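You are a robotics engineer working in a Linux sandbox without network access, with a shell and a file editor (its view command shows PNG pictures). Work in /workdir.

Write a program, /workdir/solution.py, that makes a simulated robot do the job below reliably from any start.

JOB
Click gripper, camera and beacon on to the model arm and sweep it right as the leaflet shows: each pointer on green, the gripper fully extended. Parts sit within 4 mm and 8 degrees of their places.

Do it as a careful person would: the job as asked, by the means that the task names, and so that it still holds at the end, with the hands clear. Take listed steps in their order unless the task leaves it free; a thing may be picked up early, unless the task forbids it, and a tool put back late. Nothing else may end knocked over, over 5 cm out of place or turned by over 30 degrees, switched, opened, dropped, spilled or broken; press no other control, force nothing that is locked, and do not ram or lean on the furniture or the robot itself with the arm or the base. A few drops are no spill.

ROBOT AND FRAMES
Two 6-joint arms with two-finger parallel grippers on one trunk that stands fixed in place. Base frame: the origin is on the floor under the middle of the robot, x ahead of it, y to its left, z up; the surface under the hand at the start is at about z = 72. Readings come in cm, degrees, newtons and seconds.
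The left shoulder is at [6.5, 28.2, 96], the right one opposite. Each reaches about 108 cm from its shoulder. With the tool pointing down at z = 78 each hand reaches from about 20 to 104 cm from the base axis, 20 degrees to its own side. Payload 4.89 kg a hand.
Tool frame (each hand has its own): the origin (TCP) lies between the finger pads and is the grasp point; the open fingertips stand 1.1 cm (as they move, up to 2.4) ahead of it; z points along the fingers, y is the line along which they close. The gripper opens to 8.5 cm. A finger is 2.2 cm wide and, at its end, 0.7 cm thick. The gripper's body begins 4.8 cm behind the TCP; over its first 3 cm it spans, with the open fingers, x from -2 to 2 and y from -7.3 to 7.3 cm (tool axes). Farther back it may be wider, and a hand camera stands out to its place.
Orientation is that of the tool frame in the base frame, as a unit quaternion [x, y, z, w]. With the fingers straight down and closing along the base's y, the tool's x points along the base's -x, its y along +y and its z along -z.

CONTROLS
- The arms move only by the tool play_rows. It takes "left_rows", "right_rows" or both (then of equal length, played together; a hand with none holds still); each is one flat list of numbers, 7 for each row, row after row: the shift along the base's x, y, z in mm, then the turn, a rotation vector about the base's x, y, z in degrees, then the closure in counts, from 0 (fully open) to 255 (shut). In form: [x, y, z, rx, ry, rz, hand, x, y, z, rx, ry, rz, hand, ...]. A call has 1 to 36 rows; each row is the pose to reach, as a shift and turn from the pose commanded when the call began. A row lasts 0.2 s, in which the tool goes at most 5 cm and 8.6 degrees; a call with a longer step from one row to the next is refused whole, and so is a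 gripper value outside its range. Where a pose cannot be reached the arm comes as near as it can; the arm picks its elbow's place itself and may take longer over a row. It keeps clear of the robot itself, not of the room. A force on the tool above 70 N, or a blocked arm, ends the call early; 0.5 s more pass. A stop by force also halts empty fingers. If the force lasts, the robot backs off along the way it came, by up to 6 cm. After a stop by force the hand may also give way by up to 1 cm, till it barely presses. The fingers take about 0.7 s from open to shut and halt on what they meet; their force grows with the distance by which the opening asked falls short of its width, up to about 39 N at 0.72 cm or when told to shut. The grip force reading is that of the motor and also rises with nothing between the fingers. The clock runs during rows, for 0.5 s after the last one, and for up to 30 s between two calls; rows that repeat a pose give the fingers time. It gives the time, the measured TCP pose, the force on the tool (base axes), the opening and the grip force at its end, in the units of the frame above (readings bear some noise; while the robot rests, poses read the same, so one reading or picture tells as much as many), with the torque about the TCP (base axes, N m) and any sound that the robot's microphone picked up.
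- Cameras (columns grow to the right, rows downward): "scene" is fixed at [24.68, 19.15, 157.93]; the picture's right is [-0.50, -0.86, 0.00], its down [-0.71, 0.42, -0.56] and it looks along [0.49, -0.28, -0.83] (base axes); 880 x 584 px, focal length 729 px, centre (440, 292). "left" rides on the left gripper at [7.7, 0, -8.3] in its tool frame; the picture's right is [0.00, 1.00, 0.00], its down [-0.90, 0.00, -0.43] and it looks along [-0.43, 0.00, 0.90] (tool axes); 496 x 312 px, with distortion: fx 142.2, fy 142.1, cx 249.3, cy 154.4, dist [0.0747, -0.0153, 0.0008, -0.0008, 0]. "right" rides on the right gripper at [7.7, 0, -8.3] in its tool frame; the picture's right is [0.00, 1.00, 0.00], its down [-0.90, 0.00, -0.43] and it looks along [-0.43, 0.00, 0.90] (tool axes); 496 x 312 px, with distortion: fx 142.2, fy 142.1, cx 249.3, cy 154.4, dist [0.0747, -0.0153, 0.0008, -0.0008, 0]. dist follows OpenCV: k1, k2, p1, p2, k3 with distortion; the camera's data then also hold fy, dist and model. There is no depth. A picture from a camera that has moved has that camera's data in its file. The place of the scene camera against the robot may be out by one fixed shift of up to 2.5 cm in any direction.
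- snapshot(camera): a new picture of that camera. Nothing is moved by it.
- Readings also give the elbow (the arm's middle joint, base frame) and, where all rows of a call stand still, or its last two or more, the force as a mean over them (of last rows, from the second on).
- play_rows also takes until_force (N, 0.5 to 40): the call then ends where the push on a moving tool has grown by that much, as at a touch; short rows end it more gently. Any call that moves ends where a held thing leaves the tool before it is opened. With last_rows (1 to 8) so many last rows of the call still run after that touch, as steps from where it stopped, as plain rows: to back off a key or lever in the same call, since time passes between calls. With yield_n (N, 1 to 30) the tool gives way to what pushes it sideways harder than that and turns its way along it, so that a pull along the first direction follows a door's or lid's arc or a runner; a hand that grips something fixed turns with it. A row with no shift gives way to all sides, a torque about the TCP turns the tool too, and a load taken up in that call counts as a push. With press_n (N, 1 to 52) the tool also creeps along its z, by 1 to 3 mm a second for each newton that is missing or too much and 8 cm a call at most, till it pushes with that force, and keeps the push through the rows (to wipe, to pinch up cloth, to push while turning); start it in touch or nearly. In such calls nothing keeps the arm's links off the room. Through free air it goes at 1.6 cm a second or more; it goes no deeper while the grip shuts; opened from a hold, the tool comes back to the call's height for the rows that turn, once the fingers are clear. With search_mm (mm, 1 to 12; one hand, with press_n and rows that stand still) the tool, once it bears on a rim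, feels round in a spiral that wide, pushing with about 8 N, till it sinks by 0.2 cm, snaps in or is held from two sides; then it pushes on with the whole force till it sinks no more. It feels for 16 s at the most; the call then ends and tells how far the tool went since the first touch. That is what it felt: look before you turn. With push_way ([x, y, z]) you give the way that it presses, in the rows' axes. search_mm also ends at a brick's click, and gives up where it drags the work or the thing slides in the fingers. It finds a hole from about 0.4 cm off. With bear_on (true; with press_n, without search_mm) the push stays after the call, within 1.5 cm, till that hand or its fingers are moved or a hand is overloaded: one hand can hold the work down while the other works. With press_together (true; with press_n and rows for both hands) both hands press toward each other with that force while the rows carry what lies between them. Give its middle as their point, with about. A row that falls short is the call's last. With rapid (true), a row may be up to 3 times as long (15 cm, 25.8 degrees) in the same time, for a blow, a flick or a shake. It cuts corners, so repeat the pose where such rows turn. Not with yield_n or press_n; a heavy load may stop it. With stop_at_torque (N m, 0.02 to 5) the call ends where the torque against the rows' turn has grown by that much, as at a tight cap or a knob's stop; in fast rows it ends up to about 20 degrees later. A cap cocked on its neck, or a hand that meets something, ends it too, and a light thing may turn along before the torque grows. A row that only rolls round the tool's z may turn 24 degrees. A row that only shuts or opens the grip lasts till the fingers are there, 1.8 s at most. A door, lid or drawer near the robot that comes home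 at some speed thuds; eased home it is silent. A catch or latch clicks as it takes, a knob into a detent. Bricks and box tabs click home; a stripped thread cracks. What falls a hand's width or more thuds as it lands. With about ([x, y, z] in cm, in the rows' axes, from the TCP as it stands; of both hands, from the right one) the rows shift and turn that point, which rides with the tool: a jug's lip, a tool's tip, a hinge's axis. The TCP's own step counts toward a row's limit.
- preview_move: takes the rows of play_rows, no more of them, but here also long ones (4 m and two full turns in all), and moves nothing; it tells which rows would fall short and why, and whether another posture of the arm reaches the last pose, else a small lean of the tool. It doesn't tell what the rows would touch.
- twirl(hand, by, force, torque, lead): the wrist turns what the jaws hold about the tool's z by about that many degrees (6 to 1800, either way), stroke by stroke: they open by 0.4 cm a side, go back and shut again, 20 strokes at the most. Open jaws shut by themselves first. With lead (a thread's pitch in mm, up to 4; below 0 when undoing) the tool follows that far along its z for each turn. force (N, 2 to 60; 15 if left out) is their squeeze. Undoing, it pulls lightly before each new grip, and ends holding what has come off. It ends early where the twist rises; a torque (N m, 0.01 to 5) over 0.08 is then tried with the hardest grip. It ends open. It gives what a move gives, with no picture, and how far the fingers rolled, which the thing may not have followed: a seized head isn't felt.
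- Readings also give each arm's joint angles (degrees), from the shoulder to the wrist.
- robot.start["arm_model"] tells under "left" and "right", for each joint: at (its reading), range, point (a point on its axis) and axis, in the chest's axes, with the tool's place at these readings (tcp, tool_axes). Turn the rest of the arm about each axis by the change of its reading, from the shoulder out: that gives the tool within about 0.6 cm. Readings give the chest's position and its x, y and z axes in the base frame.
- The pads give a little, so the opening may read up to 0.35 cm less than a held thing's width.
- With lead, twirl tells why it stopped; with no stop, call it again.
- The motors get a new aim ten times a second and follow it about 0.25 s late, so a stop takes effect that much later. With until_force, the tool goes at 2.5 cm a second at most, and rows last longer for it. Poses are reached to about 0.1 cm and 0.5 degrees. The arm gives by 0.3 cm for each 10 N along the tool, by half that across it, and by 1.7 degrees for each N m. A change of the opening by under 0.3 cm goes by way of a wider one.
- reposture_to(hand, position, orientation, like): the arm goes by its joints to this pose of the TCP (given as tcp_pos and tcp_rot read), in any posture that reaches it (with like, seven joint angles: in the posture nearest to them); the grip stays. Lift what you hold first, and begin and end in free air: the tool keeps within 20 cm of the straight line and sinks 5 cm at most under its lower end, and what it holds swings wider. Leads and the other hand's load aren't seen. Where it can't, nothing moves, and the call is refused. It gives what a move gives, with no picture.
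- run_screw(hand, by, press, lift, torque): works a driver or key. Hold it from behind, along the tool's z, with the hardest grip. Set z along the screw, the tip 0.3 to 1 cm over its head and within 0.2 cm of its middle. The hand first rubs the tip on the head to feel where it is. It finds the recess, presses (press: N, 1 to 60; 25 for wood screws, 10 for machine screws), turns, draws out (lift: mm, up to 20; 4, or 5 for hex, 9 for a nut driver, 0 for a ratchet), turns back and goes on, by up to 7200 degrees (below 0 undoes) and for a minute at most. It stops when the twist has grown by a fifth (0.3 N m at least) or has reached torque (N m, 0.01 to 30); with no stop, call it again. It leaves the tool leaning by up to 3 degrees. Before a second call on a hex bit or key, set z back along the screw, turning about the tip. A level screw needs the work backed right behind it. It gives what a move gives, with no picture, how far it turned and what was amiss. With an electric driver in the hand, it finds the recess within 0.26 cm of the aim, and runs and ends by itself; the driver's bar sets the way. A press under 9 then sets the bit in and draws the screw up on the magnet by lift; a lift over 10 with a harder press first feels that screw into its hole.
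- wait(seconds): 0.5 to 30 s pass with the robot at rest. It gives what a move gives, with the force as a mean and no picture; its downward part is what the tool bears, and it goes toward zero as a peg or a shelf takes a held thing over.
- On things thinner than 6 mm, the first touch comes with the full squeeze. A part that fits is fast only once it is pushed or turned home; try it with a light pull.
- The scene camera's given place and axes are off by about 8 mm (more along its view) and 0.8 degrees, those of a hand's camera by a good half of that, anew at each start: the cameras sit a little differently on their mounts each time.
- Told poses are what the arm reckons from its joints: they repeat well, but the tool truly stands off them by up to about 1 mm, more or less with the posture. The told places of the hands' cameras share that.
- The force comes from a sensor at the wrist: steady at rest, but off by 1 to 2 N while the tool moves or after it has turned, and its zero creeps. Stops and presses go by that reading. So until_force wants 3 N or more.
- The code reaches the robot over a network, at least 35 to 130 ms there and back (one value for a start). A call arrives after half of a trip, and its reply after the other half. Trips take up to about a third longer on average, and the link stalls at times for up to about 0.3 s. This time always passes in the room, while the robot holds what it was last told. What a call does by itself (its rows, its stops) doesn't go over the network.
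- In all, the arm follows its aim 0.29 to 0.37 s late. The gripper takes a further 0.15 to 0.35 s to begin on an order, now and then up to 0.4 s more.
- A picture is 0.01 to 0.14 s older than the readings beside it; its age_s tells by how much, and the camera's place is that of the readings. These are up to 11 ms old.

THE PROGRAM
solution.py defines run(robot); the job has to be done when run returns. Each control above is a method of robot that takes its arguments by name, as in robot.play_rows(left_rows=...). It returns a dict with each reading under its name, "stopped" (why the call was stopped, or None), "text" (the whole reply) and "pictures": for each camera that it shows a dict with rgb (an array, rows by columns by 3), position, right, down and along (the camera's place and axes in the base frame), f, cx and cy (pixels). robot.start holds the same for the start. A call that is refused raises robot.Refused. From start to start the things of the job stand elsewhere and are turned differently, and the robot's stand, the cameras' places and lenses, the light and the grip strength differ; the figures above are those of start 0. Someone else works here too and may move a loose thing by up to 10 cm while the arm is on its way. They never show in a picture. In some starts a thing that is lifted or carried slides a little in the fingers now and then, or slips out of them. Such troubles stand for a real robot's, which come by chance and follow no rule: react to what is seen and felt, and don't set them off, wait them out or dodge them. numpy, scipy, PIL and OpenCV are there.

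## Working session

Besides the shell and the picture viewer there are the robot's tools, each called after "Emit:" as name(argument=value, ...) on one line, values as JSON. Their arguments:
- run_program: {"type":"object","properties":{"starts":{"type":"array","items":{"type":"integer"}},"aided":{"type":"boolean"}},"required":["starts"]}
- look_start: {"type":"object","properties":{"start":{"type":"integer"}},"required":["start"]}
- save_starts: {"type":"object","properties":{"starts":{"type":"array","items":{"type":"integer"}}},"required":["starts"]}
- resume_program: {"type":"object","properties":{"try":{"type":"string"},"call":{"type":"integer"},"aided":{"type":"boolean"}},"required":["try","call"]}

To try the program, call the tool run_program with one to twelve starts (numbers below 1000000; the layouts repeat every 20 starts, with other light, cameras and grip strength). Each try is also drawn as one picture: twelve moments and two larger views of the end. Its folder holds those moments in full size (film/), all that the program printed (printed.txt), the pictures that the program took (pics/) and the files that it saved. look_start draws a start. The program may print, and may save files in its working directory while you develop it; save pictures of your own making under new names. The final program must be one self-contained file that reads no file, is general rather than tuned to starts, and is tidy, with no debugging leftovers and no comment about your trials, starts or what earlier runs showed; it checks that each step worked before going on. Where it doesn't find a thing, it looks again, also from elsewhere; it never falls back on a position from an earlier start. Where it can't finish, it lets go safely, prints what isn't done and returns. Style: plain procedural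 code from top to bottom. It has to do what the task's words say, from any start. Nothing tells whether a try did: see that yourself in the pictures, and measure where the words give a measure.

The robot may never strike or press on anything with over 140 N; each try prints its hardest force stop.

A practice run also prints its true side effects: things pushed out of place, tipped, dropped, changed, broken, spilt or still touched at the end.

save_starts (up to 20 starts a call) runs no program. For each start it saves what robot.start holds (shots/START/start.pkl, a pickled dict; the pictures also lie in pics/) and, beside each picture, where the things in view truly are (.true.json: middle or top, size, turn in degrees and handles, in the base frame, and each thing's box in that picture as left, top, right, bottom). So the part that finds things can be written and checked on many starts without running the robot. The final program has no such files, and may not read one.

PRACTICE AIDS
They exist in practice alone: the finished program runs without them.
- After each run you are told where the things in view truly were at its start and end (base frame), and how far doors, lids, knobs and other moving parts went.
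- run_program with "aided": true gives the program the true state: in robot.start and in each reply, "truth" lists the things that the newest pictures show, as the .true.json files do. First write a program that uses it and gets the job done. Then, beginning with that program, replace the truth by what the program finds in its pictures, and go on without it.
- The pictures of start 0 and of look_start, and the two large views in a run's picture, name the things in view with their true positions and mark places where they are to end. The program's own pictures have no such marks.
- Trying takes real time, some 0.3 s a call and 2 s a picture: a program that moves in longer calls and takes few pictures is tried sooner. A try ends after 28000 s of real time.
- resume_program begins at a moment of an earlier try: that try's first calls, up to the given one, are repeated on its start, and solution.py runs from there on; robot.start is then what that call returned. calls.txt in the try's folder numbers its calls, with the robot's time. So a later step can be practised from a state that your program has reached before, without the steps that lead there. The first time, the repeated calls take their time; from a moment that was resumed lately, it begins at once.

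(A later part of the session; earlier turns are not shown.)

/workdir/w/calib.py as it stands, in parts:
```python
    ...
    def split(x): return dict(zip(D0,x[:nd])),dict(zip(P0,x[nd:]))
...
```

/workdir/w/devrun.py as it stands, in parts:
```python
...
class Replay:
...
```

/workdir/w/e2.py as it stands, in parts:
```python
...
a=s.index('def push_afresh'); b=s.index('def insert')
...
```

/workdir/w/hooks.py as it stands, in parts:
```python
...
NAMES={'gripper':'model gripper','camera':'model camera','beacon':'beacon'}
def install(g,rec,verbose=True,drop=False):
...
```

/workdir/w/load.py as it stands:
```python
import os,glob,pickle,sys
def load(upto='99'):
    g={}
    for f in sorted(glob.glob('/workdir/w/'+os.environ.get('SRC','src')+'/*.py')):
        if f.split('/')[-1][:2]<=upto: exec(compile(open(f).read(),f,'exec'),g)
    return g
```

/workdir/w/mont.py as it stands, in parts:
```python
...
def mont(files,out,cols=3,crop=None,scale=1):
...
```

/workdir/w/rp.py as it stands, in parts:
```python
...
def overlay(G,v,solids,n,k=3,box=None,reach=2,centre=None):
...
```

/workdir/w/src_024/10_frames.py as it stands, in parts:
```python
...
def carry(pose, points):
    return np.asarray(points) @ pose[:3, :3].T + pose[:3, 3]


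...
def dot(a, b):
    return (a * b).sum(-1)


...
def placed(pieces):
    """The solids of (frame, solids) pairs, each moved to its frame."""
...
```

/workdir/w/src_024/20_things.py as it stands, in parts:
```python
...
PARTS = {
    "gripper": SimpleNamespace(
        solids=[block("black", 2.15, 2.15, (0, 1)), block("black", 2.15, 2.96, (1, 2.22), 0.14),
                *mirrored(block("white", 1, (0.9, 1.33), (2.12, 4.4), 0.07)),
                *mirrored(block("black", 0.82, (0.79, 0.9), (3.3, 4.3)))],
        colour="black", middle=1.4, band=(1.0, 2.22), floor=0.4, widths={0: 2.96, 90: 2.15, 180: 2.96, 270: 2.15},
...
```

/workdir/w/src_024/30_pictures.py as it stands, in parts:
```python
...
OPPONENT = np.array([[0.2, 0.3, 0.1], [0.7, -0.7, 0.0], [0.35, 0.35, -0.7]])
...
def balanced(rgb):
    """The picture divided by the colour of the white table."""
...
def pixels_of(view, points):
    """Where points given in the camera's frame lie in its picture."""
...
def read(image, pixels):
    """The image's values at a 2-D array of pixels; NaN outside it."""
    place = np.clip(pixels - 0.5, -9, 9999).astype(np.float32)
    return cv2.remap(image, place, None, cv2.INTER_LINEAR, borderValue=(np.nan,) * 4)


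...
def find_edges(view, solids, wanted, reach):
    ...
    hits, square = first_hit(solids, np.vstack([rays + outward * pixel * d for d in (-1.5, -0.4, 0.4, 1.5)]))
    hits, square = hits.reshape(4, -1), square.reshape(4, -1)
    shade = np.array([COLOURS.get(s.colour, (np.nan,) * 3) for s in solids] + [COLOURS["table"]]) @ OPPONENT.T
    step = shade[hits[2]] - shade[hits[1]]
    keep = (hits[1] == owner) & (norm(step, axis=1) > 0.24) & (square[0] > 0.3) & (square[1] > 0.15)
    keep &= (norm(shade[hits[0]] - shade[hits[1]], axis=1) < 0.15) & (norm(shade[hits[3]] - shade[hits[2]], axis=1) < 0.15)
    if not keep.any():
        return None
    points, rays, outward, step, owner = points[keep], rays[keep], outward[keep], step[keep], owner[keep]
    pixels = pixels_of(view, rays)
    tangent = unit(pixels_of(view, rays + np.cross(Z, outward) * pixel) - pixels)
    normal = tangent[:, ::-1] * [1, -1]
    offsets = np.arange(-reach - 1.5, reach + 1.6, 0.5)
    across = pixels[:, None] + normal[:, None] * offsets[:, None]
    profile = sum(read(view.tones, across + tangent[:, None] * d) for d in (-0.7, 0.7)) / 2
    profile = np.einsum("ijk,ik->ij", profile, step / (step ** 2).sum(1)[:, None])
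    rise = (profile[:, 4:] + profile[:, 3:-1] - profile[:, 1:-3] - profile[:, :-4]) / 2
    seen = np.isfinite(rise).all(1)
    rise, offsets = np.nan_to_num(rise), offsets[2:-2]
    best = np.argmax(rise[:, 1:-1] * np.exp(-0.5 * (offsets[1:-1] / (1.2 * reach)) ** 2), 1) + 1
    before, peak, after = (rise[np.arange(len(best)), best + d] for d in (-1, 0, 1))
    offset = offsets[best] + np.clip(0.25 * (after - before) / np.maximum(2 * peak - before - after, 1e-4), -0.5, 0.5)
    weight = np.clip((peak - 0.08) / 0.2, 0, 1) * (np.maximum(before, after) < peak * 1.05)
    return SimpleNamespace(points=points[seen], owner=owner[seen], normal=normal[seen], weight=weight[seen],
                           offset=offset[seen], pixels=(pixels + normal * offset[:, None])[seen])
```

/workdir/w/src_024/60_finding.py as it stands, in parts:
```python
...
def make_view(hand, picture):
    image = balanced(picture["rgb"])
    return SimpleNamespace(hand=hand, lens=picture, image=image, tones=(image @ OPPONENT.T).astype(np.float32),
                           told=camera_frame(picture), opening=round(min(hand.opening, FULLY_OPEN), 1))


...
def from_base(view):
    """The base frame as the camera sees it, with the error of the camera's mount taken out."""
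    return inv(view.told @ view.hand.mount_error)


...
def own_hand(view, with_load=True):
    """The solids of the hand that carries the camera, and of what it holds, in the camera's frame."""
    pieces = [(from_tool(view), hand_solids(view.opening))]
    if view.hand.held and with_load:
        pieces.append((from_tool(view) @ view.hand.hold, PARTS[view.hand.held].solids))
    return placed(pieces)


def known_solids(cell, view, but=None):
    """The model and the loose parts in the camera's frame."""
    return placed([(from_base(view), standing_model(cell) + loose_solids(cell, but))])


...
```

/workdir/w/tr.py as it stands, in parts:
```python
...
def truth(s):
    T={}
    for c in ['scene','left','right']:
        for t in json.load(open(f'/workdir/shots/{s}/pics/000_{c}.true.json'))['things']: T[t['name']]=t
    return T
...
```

```bash
cd /workdir/w && export OMP_NUM_THREADS=1 && cat replay.py; cat mont.py; cat r2.py | head -40
```

```text
from rp import *
import hooks,sys
a=tuple(map(int,sys.argv[1].split(','))); a=a if len(a)>1 else a[0]
g=load('99'); rp=Replay(a,int(sys.argv[2]) if len(sys.argv)>2 else 10**9); hooks.install(g,rp,False)
try: g['run'](rp)
except End as e: print(e)
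import sys
from PIL import Image
def mont(files,out,cols=3,crop=None,scale=1):
    ims=[Image.open(f).convert('RGB') if isinstance(f,str) else Image.fromarray(f) for f in files]
    if crop: ims=[i.crop(crop) for i in ims]
    ims=[i.resize((int(i.width*scale),int(i.height*scale)),Image.BICUBIC) for i in ims]
    w=max(i.width for i in ims);h=max(i.height for i in ims)
    W=Image.new('RGB',(w*cols,h*((len(ims)+cols-1)//cols)))
    for k,i in enumerate(ims): W.paste(i,((k%cols)*w,(k//cols)*h))
    W.save(out)
from rp import *
import glob,pickle,time,sys
g=load('99'); G=SimpleNamespace(**g)
def cases():
    for f in sorted(glob.glob('/workdir/runs/*/rest.pkl')):
        h=open(f,'rb')
        while True:
            try: yield (f.split('/')[-2],*pickle.load(h))
            except EOFError: break
def err(name,pose,t):
    h={'gripper':2.2,'camera':1.9,'beacon':1.9}[name]
    return f"d{G.carry(pose,G.Z*h)-t['centre']} dyaw{(np.degrees(np.arctan2(pose[1,0],pose[0,0]))-t['yaw']+90)%180-90:.0f} tilt{np.degrees(np.arccos(min(1,pose[2,2]))):.0f}/{t['tilt']} axis{np.degrees(np.arctan2(pose[1,2],pose[0,2])):.0f} xz{pose[2,0]:.2f}"
if __name__=='__main__':
  for k,(run,n,cell,name,spot,views,t,r) in enumerate(cases()):
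    if t and (t['tilt']>5 or r[1]<.55): print(k,run,n,name,len(views),round(r[1],2),err(name,r[0],t),t['centre'],t['yaw'])
```

```bash
cd /workdir/w && export OMP_NUM_THREADS=1 && cat > grab.py <<'E'
"""replay a run and store every fit_part call made by look_at_part / still_there / check_seat (inputs + truth)"""
from rp import *
import hooks,sys,pickle,copy,io,contextlib,inspect,os
def grab(run,src,drop=0,stop=10**9):
    os.environ['SRC']=src
    g=load('99'); rp=Replay(run,stop); out=[]
    f0=g['fit_part']
    def fit_part(cell,name,pose,views,spread,reaches):
        r=f0(cell,name,pose,views,spread,reaches); who=sys._getframe(1).f_code.co_name
        if who in('still_there','check_seat','look_at_seat') or who=='fit_resting_top':
            keep(who,cell,name,r,views)
        return r
    def keep(who,cell,name,r,views):
        d=dict(vars(cell)); d['robot']=None; d['overview']=[]; d['reply']=None
        vs=[SimpleNamespace(**{**vars(v),'image':None,'tones':None}) for v in views]
        out.append(pickle.dumps(SimpleNamespace(run=run,n=rp.n,who=who,cell=SimpleNamespace(**d),name=name,pose=r[0],match=r[1],views=vs,truth=rp.truth.get(hooks.NAMES[name]))))
    r0=g['fit_resting']
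    def fit_resting(cell,name,spot,views):
        r=r0(cell,name,spot,views); keep('rest',cell,name,r,views); return r
    g['fit_part']=fit_part; g['fit_resting']=fit_resting
    hooks.install(g,rp,False,drop)
    with contextlib.redirect_stdout(io.StringIO()):
        try: g['run'](rp)
        except End as e: print(e,file=sys.stderr)
    pickle.dump(out,open('/workdir/w/fits/%d_%d.pkl'%run,'wb')); print(run,rp.n,len(out))
if __name__=='__main__':
    os.makedirs('/workdir/w/fits',exist_ok=True)
    for s in sys.argv[4:]: grab((int(sys.argv[1]),int(s)),sys.argv[2],int(sys.argv[3]))
E
(python grab.py 24 src_024 2 31 33 36 > o1.txt 2>&1 &  python grab.py 24 src_024 2 32 35 > o2.txt 2>&1; python grab.py 23 src_023 0 20 21 >> o2.txt 2>&1; wait); cat o1.txt o2.txt
```

```text
(24, 31) 578 45
(24, 33) 426 25
(24, 36) 434 33
(24, 32) 467 37
(24, 35) 398 27
(23, 20) 257 15
(23, 21) 284 15
```

```bash
cd /workdir/w && export OMP_NUM_THREADS=1 && cat > fv.py <<'E'
from rp import *
import pickle,glob,sys
g=load('99'); G=SimpleNamespace(**g)
def items(pat='*'):
    for f in sorted(glob.glob(f'/workdir/w/fits/{pat}.pkl')):
        for b in pickle.load(open(f,'rb')):
            c=pickle.loads(b)
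            for v in c.views:
                v.image=G.balanced(v.lens['rgb']); v.tones=(v.image@G.OPPONENT.T).astype(np.float32)
            yield c
def pics(c,pose=None,box=56,k=6):
    pose=c.pose if pose is None else pose; S=G.PARTS[c.name].solids; out=[]
    for v in c.views:
        solids=G.placed([(G.from_base(v)@pose,S)])+G.own_hand(v)+G.known_solids(c.cell,v,c.name)
        ctr=G.pixels_of(v,G.carry(G.from_base(v)@pose,G.Z*1.9))
        out.append(overlay(G,v,solids,len(S),k,box,1.5,ctr))
    return out
if __name__=='__main__':
    ims=[]
    for spec in sys.argv[1:]:
        run,n=spec.split(':')
        c=[c for c in items(run) if c.n==int(n)][-1]; print(spec,c.who,c.name,round(c.match,2)); ims+=pics(c)
    mont(ims,'o.png',4)
E
python fv.py 24_31:149 24_31:184 24_32:88 24_32:157 24_31:335 24_31:340
```

```text
24_31:149 rest camera 0.45
24_31:184 still_there camera 0.23
24_32:88 rest camera 0.48
24_32:157 still_there camera 0.23
24_31:335 rest beacon 0.46
24_31:340 still_there beacon 0.11
```

View /workdir/w/o.png

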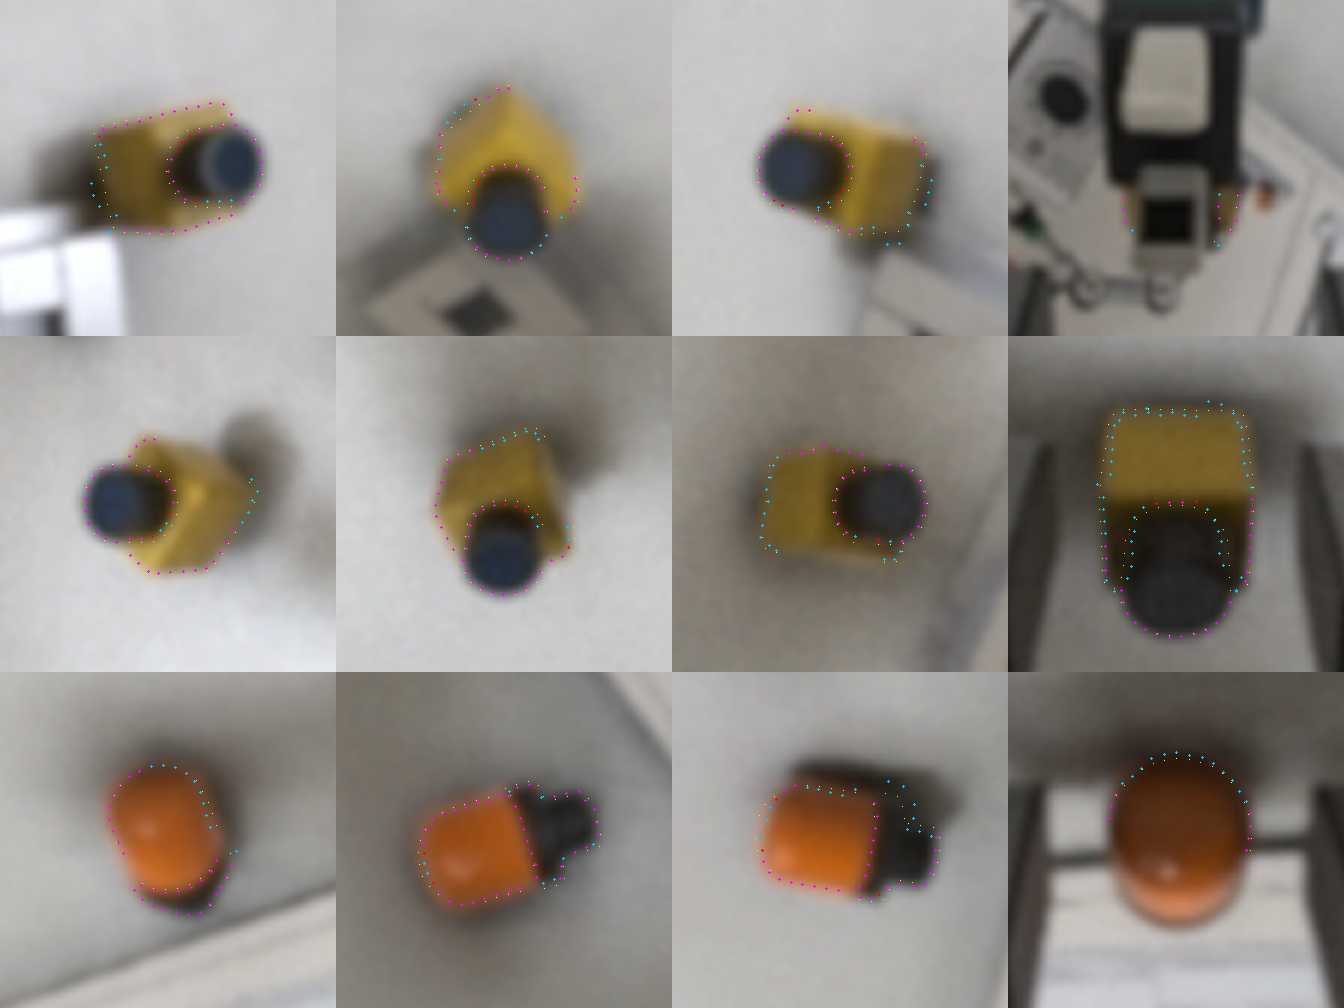

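```bash
cd /workdir/w && export OMP_NUM_THREADS=1 && df -h /workdir | tail -1; free -g | head -2; rm -rf fits; cat > grab.py <<'E'
"""replay a run and store the inputs of every top-level fit with the truth"""
from rp import *
import hooks,sys,pickle,copy,io,contextlib,os
def grab(run,src,drop=0):
    os.environ['SRC']=src
    g=load('99'); rp=Replay(run); out=[]; pics={}; depth=[0]
    def strip(v):
        pics.setdefault(id(v.lens['rgb']),v.lens['rgb'])
        return SimpleNamespace(**{**vars(v),'image':None,'tones':None,'lens':{**v.lens,'rgb':id(v.lens['rgb'])}})
    def conv(a):
        if isinstance(a,SimpleNamespace) and hasattr(a,'lens'): return strip(a)
        if isinstance(a,list) and a and hasattr(a[0],'lens'): return [strip(v) for v in a]
        return a
    def wrap(name):
        f0=g[name]
        def f(cell,*a):
            if depth[0]: return f0(cell,*a)
            d=dict(vars(cell)); d['robot']=None; d['overview']=[]; d['reply']=None
            fr=sys._getframe(1)
            while fr.f_code.co_name in('w','f'): fr=fr.f_back
            b=pickle.dumps((SimpleNamespace(**d),[conv(x) for x in a]))
            depth[0]+=1
            try: r=f0(cell,*a)
            finally: depth[0]-=1
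            out.append(SimpleNamespace(run=run,n=rp.n,fn=name,who=fr.f_code.co_name,blob=b,result=r,truth=copy.deepcopy(rp.truth)))
            return r
        g[name]=f
    for n in('fit_part','fit_resting','fit_model','fit_mount','fit_hold'): wrap(n)
    hooks.install(g,rp,False,drop)
    with contextlib.redirect_stdout(io.StringIO()):
        try: g['run'](rp)
        except End as e: print(e,file=sys.stderr)
    pickle.dump((out,pics),open('/workdir/w/fits/%d_%d.pkl'%run,'wb')); print(run,rp.n,len(out),flush=True)
if __name__=='__main__':
    os.makedirs('/workdir/w/fits',exist_ok=True)
    for s in sys.argv[4:]: grab((int(sys.argv[1]),int(s)),sys.argv[2],int(sys.argv[3]))
E
(python grab.py 24 src_024 2 31 33 36 38 > o1.txt 2>&1 &  python grab.py 24 src_024 2 32 35 > o2.txt 2>&1; python grab.py 23 src_023 0 20 21 25 26 27 28 29 30 >> o2.txt 2>&1; wait); cat o1.txt o2.txt
```

```text
/dev/vda        252G  8.7G   73G  11% /
               total        used        free      shared  buff/cache   available
Mem:               3           0           2           0           0           3
(24, 31) 578 111
(24, 33) 426 80
(24, 36) 434 82
(24, 38) 752 124
(24, 32) 467 91
(24, 35) 398 73
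(23, 20) 257 50
(23, 21) 284 52
(23, 25) 256 50
(23, 26) 253 50
(23, 27) 262 50
(23, 28) 309 62
(23, 29) 252 50
(23, 30) 254 50
```

```bash
cd /workdir/w && export OMP_NUM_THREADS=1 && (python grab.py 21 src_019 1 1 3 6 7 12 > o1.txt 2>&1 &  python grab.py 19 src_019 0 5 8 9 10 13 14 16 18 > o2.txt 2>&1; wait); cat o1.txt o2.txt; du -sh fits
```

```text
(21, 1) 331 62
(21, 3) 438 83
(21, 6) 148 19
(21, 7) 546 108
(21, 12) 348 65
(19, 5) 257 50
(19, 8) 257 50
(19, 9) 255 50
(19, 10) 253 50
(19, 13) 275 52
(19, 14) 334 66
(19, 16) 257 50
(19, 18) 254 50
1.3G	fits
```

```bash
cd /workdir/w && export OMP_NUM_THREADS=1 && cat > fe.py <<'E'
"""fe.py SRC TAG HALF [fns]: rerun stored fits with a source dir"""
import os,sys
if __name__=='__main__': os.environ['SRC']=sys.argv[1]
from rp import *
import pickle,glob,hooks
g=load('99'); G=SimpleNamespace(**g); last=[0]
f0=g['fit']
def fit(*a):
    r=f0(*a); last[0]=r[1]; return r
g['fit']=fit
b0=g['best_of']
def cases(f,want=None):
    out,pics=pickle.load(open(f,'rb'))
    for c in out:
        if want and not want(c): continue
        cell,a=pickle.loads(c.blob)
        def back(v):
            v.lens['rgb']=pics[v.lens['rgb']]; w=G.make_view(v.hand,v.lens); w.opening=v.opening; return w
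        a=[back(x) if hasattr(x,'lens') else [back(v) for v in x] if isinstance(x,list) and x and hasattr(x[0],'lens') else x for x in a]
        yield c,cell,a
H={'gripper':2.2,'camera':1.9,'beacon':1.9}
def perr(name,pose,T):
    t=T.get(hooks.NAMES[name])
    if not t: return np.full(5,np.nan)
    sym=180 if name=='gripper' else 90
    dy=0 if name=='beacon' or t['tilt']>20 else (np.degrees(np.arctan2(pose[1,0],pose[0,0]))-t['yaw']+sym/2)%sym-sym/2
    return np.r_[G.carry(pose,G.Z*H[name])-t['centre'],np.degrees(np.arccos(np.clip(pose[2,2],-1,1)))-t['tilt'],dy]
def merr(cell,T):
    try: j=np.array([T['turret']['now'],T['upper arm']['now']+90,T['forearm']['now'],T['wrist']['now'],T['slide']['now']])
    except KeyError: return np.full(8,np.nan)
    return np.r_[cell.base[:3,3]-(T['turret']['pivot'][:2]+[72]),cell.joints-j]
def one(c,cell,a):
    if c.fn=='fit_hold':
        ms=[]; g['best_of']=lambda rs:(ms.append(b0(rs)),ms[-1])[1]
        g[c.fn](cell,*a); g['best_of']=b0; h=a[0]
        return h.held,ms[0][1],perr(h.held,h.tool@h.hold,c.truth)
    r=g[c.fn](cell,*a)
    if c.fn in('fit_part','fit_resting'): return a[0],r[1],perr(a[0],r[0],c.truth)
    return 'model',last[0],merr(cell,c.truth)
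if __name__=='__main__':
    res=[]; fns=sys.argv[4:]
    for f in sorted(glob.glob('fits/*.pkl'))[int(sys.argv[3])::2]:
        for c,cell,a in cases(f,lambda c:not fns or c.fn in fns):
            res.append((c.run,c.n,c.fn,c.who,*one(c,cell,a)))
    pickle.dump(res,open(f'fe_{sys.argv[2]}_{sys.argv[3]}.pkl','wb'))
E
cat > fs.py <<'E'
import pickle,sys,numpy as np,collections
np.set_printoptions(precision=2,suppress=True,linewidth=200)
def get(tag): return pickle.load(open(f'fe_{tag}_0.pkl','rb'))+pickle.load(open(f'fe_{tag}_1.pkl','rb'))
if __name__=='__main__':
  D=collections.defaultdict(lambda:collections.defaultdict(list))
  for tag in sys.argv[1:]:
    for run,n,fn,who,name,m,e in get(tag): D[(fn[4:],who,name)][tag].append((m,*e))
  for key in sorted(D):
    for tag,A in D[key].items():
        A=np.array(A); A=A[np.isfinite(A).all(1)]
        if not len(A): continue
        ok=(np.linalg.norm(A[:,1:4],axis=1)<.45)&(abs(A[:,4])<12)&(abs(A[:,5])<12)
        s='%-34s %s'%(' '.join(key)[:34] if tag==sys.argv[1] else '',tag)
        if ok.any(): s+=' n%d m%s rms%s'%(ok.sum(),np.percentile(A[ok,0],[0,10,50]),np.sqrt((A[ok,1:]**2).mean(0)))
        if (~ok).any(): s+=' bad%d %s'%((~ok).sum(),np.sort(A[~ok,0])[::-1][:4])
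        print(s)
E
time (python fe.py src_024 A 0 & python fe.py src_024 A 1; wait); python fs.py A
```

```text
hold bring_over beacon             A n26 m[0.2  0.22 0.25] rms[0.07 0.05 0.12 1.63 0.  ]
hold bring_over camera             A n27 m[0.14 0.19 0.28] rms[0.06 0.05 0.09 0.66 0.38]
hold bring_over gripper            A n27 m[0.4  0.44 0.52] rms[0.06 0.08 0.12 1.15 0.48]
hold insert beacon                 A n25 m[0.18 0.19 0.21] rms[0.07 0.05 0.12 1.67 0.  ]
hold insert camera                 A n25 m[0.03 0.09 0.19] rms[0.04 0.04 0.08 0.68 0.32]
hold insert gripper                A n30 m[0.37 0.4  0.5 ] rms[0.07 0.07 0.17 1.09 0.45]
hold set_down beacon               A n6 m[0.13 0.2  0.3 ] rms[0.09 0.06 0.06 2.83 0.  ] bad1 [0.01]
hold set_down camera               A n11 m[0.02 0.05 0.39] rms[0.13 0.07 0.07 1.14 0.6 ] bad1 [0.02]
hold set_down gripper              A n7 m[0.44 0.52 0.62] rms[0.07 0.03 0.08 0.88 0.57]
model find_model model             A n25 m[0.49 0.55 0.76] rms[0.14 0.16 0.11 0.23 0.4  0.47 0.46 0.11] bad19 [0.75 0.71 0.68 0.67]
model insert model                 A n160 m[0.35 0.56 0.73] rms[0.05 0.05 0.07 0.23 0.29 0.36 0.38 0.07]
model look_at_model model          A n319 m[0.57 0.68 0.77] rms[0.07 0.07 0.06 0.25 0.33 0.41 0.37 0.07]
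model stroke model                 A n139 m[0.63 0.7  0.79] rms[0.06 0.06 0.05 0.19 0.25 0.4  0.39 0.05]
mount use model                    A n53 m[0.62 0.66 0.74] rms[0.06 0.06 0.05 0.08 0.18 0.24 0.28 0.06]
part check_seat beacon             A n51 m[0.55 0.6  0.66] rms[0.08 0.06 0.13 1.53 0.  ]
part check_seat camera             A n51 m[0.58 0.62 0.71] rms[0.06 0.06 0.06 1.27 0.37]
part check_seat gripper            A n51 m[0.57 0.67 0.75] rms[0.06 0.07 0.07 0.74 0.4 ] bad1 [0.06]
part look_at_part beacon           A n35 m[0.13 0.44 0.62] rms[0.05 0.09 0.09 1.72 0.  ] bad12 [0.17 0.1  0.09 0.07]
part look_at_part camera           A n28 m[0.35 0.49 0.58] rms[0.05 0.06 0.05 0.67 4.41] bad35 [0.51 0.51 0.48 0.47]
part look_at_part gripper          A n16 m[0.51 0.57 0.73] rms[0.04 0.05 0.04 0.36 0.83] bad117 [0.31 0.3  0.29 0.28]
part look_at_seat beacon           A n1 m[0.64 0.64 0.64] rms[0.   0.04 0.14 0.97 0.  ] bad1 [0.02]
part look_at_seat camera           A n3 m[0.58 0.6  0.68] rms[0.06 0.1  0.03 0.86 0.54] bad1 [0.09]
part look_at_seat gripper          A n1 m[0.73 0.73 0.73] rms[0.03 0.11 0.03 0.38 0.09] bad7 [0.19 0.11 0.11 0.09]
part still_there beacon            A n70 m[0.1  0.32 0.48] rms[0.05 0.06 0.1  1.98 0.  ]
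part still_there camera            A n91 m[0.22 0.33 0.53] rms[0.05 0.06 0.05 0.61 0.84] bad1 [0.]
part still_there gripper           A n86 m[0.42 0.51 0.63] rms[0.05 0.06 0.04 0.5  0.46]
resting look_at_part beacon        A n40 m[0.4  0.46 0.62] rms[0.05 0.05 0.08 2.18 0.  ] bad2 [0.21 0.19]
resting look_at_part camera        A n43 m[0.44 0.49 0.67] rms[0.05 0.05 0.05 0.75 0.91] bad1 [0.47]
resting look_at_part gripper       A n44 m[0.44 0.56 0.71] rms[0.06 0.05 0.05 0.62 0.51] bad40 [0.28 0.28 0.28 0.27]
real	4m45.251s
user	7m3.682s
sys	0m5.352s
```

```bash
cd /workdir/w && export OMP_NUM_THREADS=1 && rm -rf vB vC && cp -r src vB && python - <<'E'
p='vB/30_pictures.py'; s=open(p).read()
def rep(a,b):
    global s
    assert s.count(a)==1,a
    s=s.replace(a,b)
rep('''    points, rays, outward, step, owner = points[keep], rays[keep], outward[keep], step[keep], owner[keep]
''','''    points, rays, outward, step, owner = points[keep], rays[keep], outward[keep], step[keep], owner[keep]
    full_light = shade[hits[1:3, keep], 0].mean(0)
''')
rep('''    profile = sum(read(view.tones, across + tangent[:, None] * d) for d in (-0.7, 0.7)) / 2
    profile = np.einsum("ijk,ik->ij", profile, step / (step ** 2).sum(1)[:, None])
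''','''    tones = sum(read(view.tones, across + tangent[:, None] * d) for d in (-0.7, 0.7)) / 2
    profile = np.einsum("ijk,ik->ij", tones, step / (step ** 2).sum(1)[:, None])
''')
rep('''    weight = np.clip((peak - 0.08) / 0.2, 0, 1)''','''    light = np.clip(tones[np.arange(len(best)), best + 2, 0] / full_light, 0.3, 1)
    weight = np.clip((peak / light - 0.08) / 0.2, 0, 1)''')
open(p,'w').write(s)
import shutil; shutil.copytree('vB','vC')
p='vC/30_pictures.py'
rep('''    profile = np.einsum("ijk,ik->ij", tones, step / (step ** 2).sum(1)[:, None])
''','''    telling = step * np.where((norm(step[:, 1:], axis=1) > 0.3)[:, None] & (step[:, :1] * 0 + shade[hits[1:3, keep], 0].min(0)[:, None] > 0.15), [0.3, 1, 1], 1)
    profile = np.einsum("ijk,ik->ij", tones, telling / dot(telling, step)[:, None])
''')
open(p,'w').write(s)
E
for v in B C; do (python fe.py v$v $v 0 fit_part fit_hold & python fe.py v$v $v 1 fit_part fit_hold; wait); done; python fs.py A B C | grep -v -e '^model' -e '^mount' -e '^resting'
```

```text
hold bring_over beacon             A n26 m[0.2  0.22 0.25] rms[0.07 0.05 0.12 1.63 0.  ]
                                   B n26 m[0.24 0.28 0.33] rms[0.07 0.05 0.13 1.64 0.  ]
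                                   C n26 m[0.24 0.29 0.35] rms[0.07 0.05 0.12 1.64 0.  ]
hold bring_over camera             A n27 m[0.14 0.19 0.28] rms[0.06 0.05 0.09 0.66 0.38]
                                   B n27 m[0.25 0.28 0.4 ] rms[0.05 0.05 0.11 0.73 0.38]
                                   C n27 m[0.25 0.27 0.4 ] rms[0.05 0.05 0.11 0.73 0.38]
hold bring_over gripper            A n27 m[0.4  0.44 0.52] rms[0.06 0.08 0.12 1.15 0.48]
                                   B n27 m[0.48 0.54 0.66] rms[0.07 0.08 0.12 1.18 0.48]
                                   C n27 m[0.48 0.54 0.66] rms[0.07 0.08 0.12 1.18 0.48]
hold insert beacon                 A n25 m[0.18 0.19 0.21] rms[0.07 0.05 0.12 1.67 0.  ]
                                   B n25 m[0.18 0.24 0.29] rms[0.08 0.05 0.12 1.66 0.  ]
                                   C n25 m[0.22 0.25 0.3 ] rms[0.08 0.05 0.11 1.66 0.  ]
hold insert camera                 A n25 m[0.03 0.09 0.19] rms[0.04 0.04 0.08 0.68 0.32]
                                   B n25 m[0.09 0.13 0.27] rms[0.04 0.04 0.09 0.68 0.32]
                                   C n25 m[0.06 0.09 0.27] rms[0.04 0.04 0.09 0.68 0.32]
hold insert gripper                A n30 m[0.37 0.4  0.5 ] rms[0.07 0.07 0.17 1.09 0.45]
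                                   B n30 m[0.45 0.53 0.6 ] rms[0.07 0.07 0.17 1.08 0.45]
                                   C n30 m[0.45 0.53 0.6 ] rms[0.07 0.07 0.17 1.08 0.45]
hold set_down beacon               A n6 m[0.13 0.2  0.3 ] rms[0.09 0.06 0.06 2.83 0.  ] bad1 [0.01]
                                   B n6 m[0.24 0.32 0.5 ] rms[0.08 0.06 0.07 2.86 0.  ] bad1 [0.03]
                                   C n6 m[0.24 0.33 0.5 ] rms[0.08 0.06 0.07 2.86 0.  ] bad1 [0.03]
hold set_down camera               A n11 m[0.02 0.05 0.39] rms[0.13 0.07 0.07 1.14 0.6 ] bad1 [0.02]
                                   B n11 m[0.03 0.15 0.5 ] rms[0.13 0.07 0.07 1.14 0.6 ] bad1 [0.02]
                                   C n11 m[0.05 0.13 0.49] rms[0.13 0.07 0.07 1.14 0.6 ] bad1 [0.02]
hold set_down gripper              A n7 m[0.44 0.52 0.62] rms[0.07 0.03 0.08 0.88 0.57]
                                   B n7 m[0.59 0.63 0.66] rms[0.07 0.03 0.08 0.87 0.57]
                                   C n7 m[0.59 0.63 0.66] rms[0.07 0.03 0.08 0.87 0.57]
part check_seat beacon             A n51 m[0.55 0.6  0.66] rms[0.08 0.06 0.13 1.53 0.  ]
                                   B n51 m[0.56 0.65 0.7 ] rms[0.08 0.06 0.13 1.51 0.  ]
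                                   C n51 m[0.54 0.63 0.68] rms[0.08 0.06 0.13 1.48 0.  ]
part check_seat camera             A n51 m[0.58 0.62 0.71] rms[0.06 0.06 0.06 1.27 0.37]
                                   B n51 m[0.62 0.67 0.74] rms[0.06 0.06 0.06 1.28 0.43]
                                   C n51 m[0.58 0.67 0.75] rms[0.06 0.06 0.06 1.19 0.45]
part check_seat gripper            A n51 m[0.57 0.67 0.75] rms[0.06 0.07 0.07 0.74 0.4 ] bad1 [0.06]
                                   B n51 m[0.59 0.69 0.75] rms[0.06 0.07 0.07 0.72 0.41] bad1 [0.06]
                                   C n51 m[0.59 0.69 0.75] rms[0.06 0.07 0.07 0.72 0.4 ] bad1 [0.06]
part look_at_part beacon           A n35 m[0.13 0.44 0.62] rms[0.05 0.09 0.09 1.72 0.  ] bad12 [0.17 0.1  0.09 0.07]
                                   B n34 m[0.2  0.59 0.71] rms[0.05 0.06 0.08 1.72 0.  ] bad13 [0.3  0.19 0.17 0.11]
                                   C n35 m[0.26 0.61 0.71] rms[0.04 0.05 0.08 1.72 0.  ] bad12 [0.19 0.13 0.11 0.1 ]
part look_at_part camera           A n28 m[0.35 0.49 0.58] rms[0.05 0.06 0.05 0.67 4.41] bad35 [0.51 0.51 0.48 0.47]
                                   B n28 m[0.4  0.58 0.66] rms[0.05 0.06 0.05 0.71 4.13] bad35 [0.58 0.57 0.53 0.53]
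                                   C n28 m[0.46 0.58 0.65] rms[0.05 0.06 0.05 0.64 4.23] bad35 [0.61 0.57 0.54 0.53]
part look_at_part gripper          A n16 m[0.51 0.57 0.73] rms[0.04 0.05 0.04 0.36 0.83] bad117 [0.31 0.3  0.29 0.28]
                                   B n17 m[0.59 0.65 0.81] rms[0.04 0.05 0.04 0.4  0.99] bad116 [0.34 0.33 0.3  0.3 ]
                                   C n17 m[0.59 0.65 0.81] rms[0.04 0.05 0.04 0.4  0.99] bad116 [0.34 0.33 0.3  0.3 ]
part look_at_seat beacon           A n1 m[0.64 0.64 0.64] rms[0.   0.04 0.14 0.97 0.  ] bad1 [0.02]
                                   B n1 m[0.64 0.64 0.64] rms[0.   0.04 0.14 0.97 0.  ] bad1 [0.02]
                                   C n1 m[0.63 0.63 0.63] rms[0.   0.04 0.15 1.04 0.  ] bad1 [0.02]
part look_at_seat camera           A n3 m[0.58 0.6  0.68] rms[0.06 0.1  0.03 0.86 0.54] bad1 [0.09]
                                   B n3 m[0.66 0.68 0.75] rms[0.06 0.1  0.04 0.83 0.75] bad1 [0.13]
                                   C n3 m[0.67 0.68 0.72] rms[0.06 0.11 0.04 0.76 0.81] bad1 [0.04]
part look_at_seat gripper          A n1 m[0.73 0.73 0.73] rms[0.03 0.11 0.03 0.38 0.09] bad7 [0.19 0.11 0.11 0.09]
                                   B n1 m[0.75 0.75 0.75] rms[0.03 0.11 0.02 0.36 0.11] bad7 [0.22 0.13 0.12 0.09]
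                                   C n1 m[0.75 0.75 0.75] rms[0.03 0.11 0.02 0.36 0.11] bad7 [0.22 0.13 0.12 0.09]
part still_there beacon            A n70 m[0.1  0.32 0.48] rms[0.05 0.06 0.1  1.98 0.  ]
                                   B n70 m[0.43 0.49 0.59] rms[0.05 0.06 0.1  1.97 0.  ]
                                   C n70 m[0.41 0.48 0.59] rms[0.05 0.06 0.1  1.97 0.  ]
part still_there camera            A n91 m[0.22 0.33 0.53] rms[0.05 0.06 0.05 0.61 0.84] bad1 [0.]
                                   B n91 m[0.29 0.5  0.66] rms[0.05 0.06 0.05 0.61 0.82] bad1 [0.]
                                   C n91 m[0.27 0.55 0.7 ] rms[0.05 0.06 0.05 0.6  0.75] bad1 [0.]
part still_there gripper           A n86 m[0.42 0.51 0.63] rms[0.05 0.06 0.04 0.5  0.46]
                                   B n86 m[0.5  0.64 0.72] rms[0.06 0.06 0.04 0.49 0.45]
                                   C n86 m[0.5  0.64 0.72] rms[0.06 0.06 0.04 0.49 0.45]
```

```bash
cd /workdir/w; ls; wc -l src/*; cat build.py; cat ed.py
```

```text
D.pkl
__pycache__
a.png
all0.png
all1.png
all2.png
all3.png
b.png
b1.py
b2.py
build.py
c.png
c17.pkl
c19.pkl
calib.py
calib2.py
calib3.py
camgr.py
cases.pkl
cases_drop_20.pkl
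cases_drop_35.pkl
cases_one_100.pkl
cases_one_102.pkl
cases_one_103.pkl
cases_one_109.pkl
cases_one_160.pkl
cases_one_181.pkl
cases_plain_0.pkl
cases_plain_10.pkl
cases_plain_13.pkl
cases_plain_20.pkl
cases_plain_30.pkl
cases_plain_5.pkl
cases_plain_6.pkl
clutter.py
dbg1.py
dbg2.py
dbg3.py
dbg4.py
dev.py
devrun.py
dry.py
e1.py
e2.py
e3.py
ed.py
f1.py
fe.py
fe_A_0.pkl
fe_A_1.pkl
fe_B_0.pkl
fe_B_1.pkl
fe_C_0.pkl
fe_C_1.pkl
final_020.py
fits
fs.py
fv.py
geo.py
grab.py
hard.pkl
holds.py
hooks.py
ins_18_2_.pkl
ins_18_7_.pkl
kin.py
leaf0.png
load.py
model0.png
mont.py
o.png
o1.txt
o2.txt
ov.py
p1.txt
p2.txt
part.py
plan_test.py
pops.py
r2.py
replay.py
rest.py
rp.py
rt.py
s1.py
s2.py
show.py
slips.py
snd.py
src
src_017
src_018
src_019
src_022
src_023
src_024
t.py
tr.py
truth.txt
vB
vC
   20 src/00_head.py
  116 src/10_frames.py
  108 src/20_things.py
  105 src/30_pictures.py
  112 src/40_arms.py
  146 src/50_moves.py
  266 src/60_finding.py
  155 src/70_looking.py
  200 src/80_plans.py
  352 src/90_steps.py
 1580 total
import glob,sys
s=''.join(open(f).read() for f in sorted(glob.glob('/workdir/w/src/*.py')))
mode=sys.argv[1] if len(sys.argv)>1 else 'dev'
RES=''
if len(sys.argv)>2:
    RES=f'''    devrun.resume(globals(), {sys.argv[2]}, {sys.argv[3]})
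'''
if mode!='final':
    s+=f'''

_run = run
def run(robot):
    import sys, traceback
    sys.path.insert(0, '/workdir/w')
    import devrun, hooks
    rec = devrun.Rec(robot); hooks.install(globals(), rec, {mode=='dev'}, {int(mode[4:] or 1) if mode.startswith('drop') else 0})
{RES}    try: _run(rec)
    except Exception: traceback.print_exc(file=sys.stdout)
'''
open('/workdir/solution.py','w').write(s); print(len(s.splitlines()))
def ed(n,*pairs):
    import glob
    p=glob.glob(f'/workdir/w/src/{n}_*.py')[0]; s=open(p).read()
    for a,b in zip(pairs[::2],pairs[1::2]):
        assert s.count(a)==1,(s.count(a),a)
        s=s.replace(a,b)
    open(p,'w').write(s)
```

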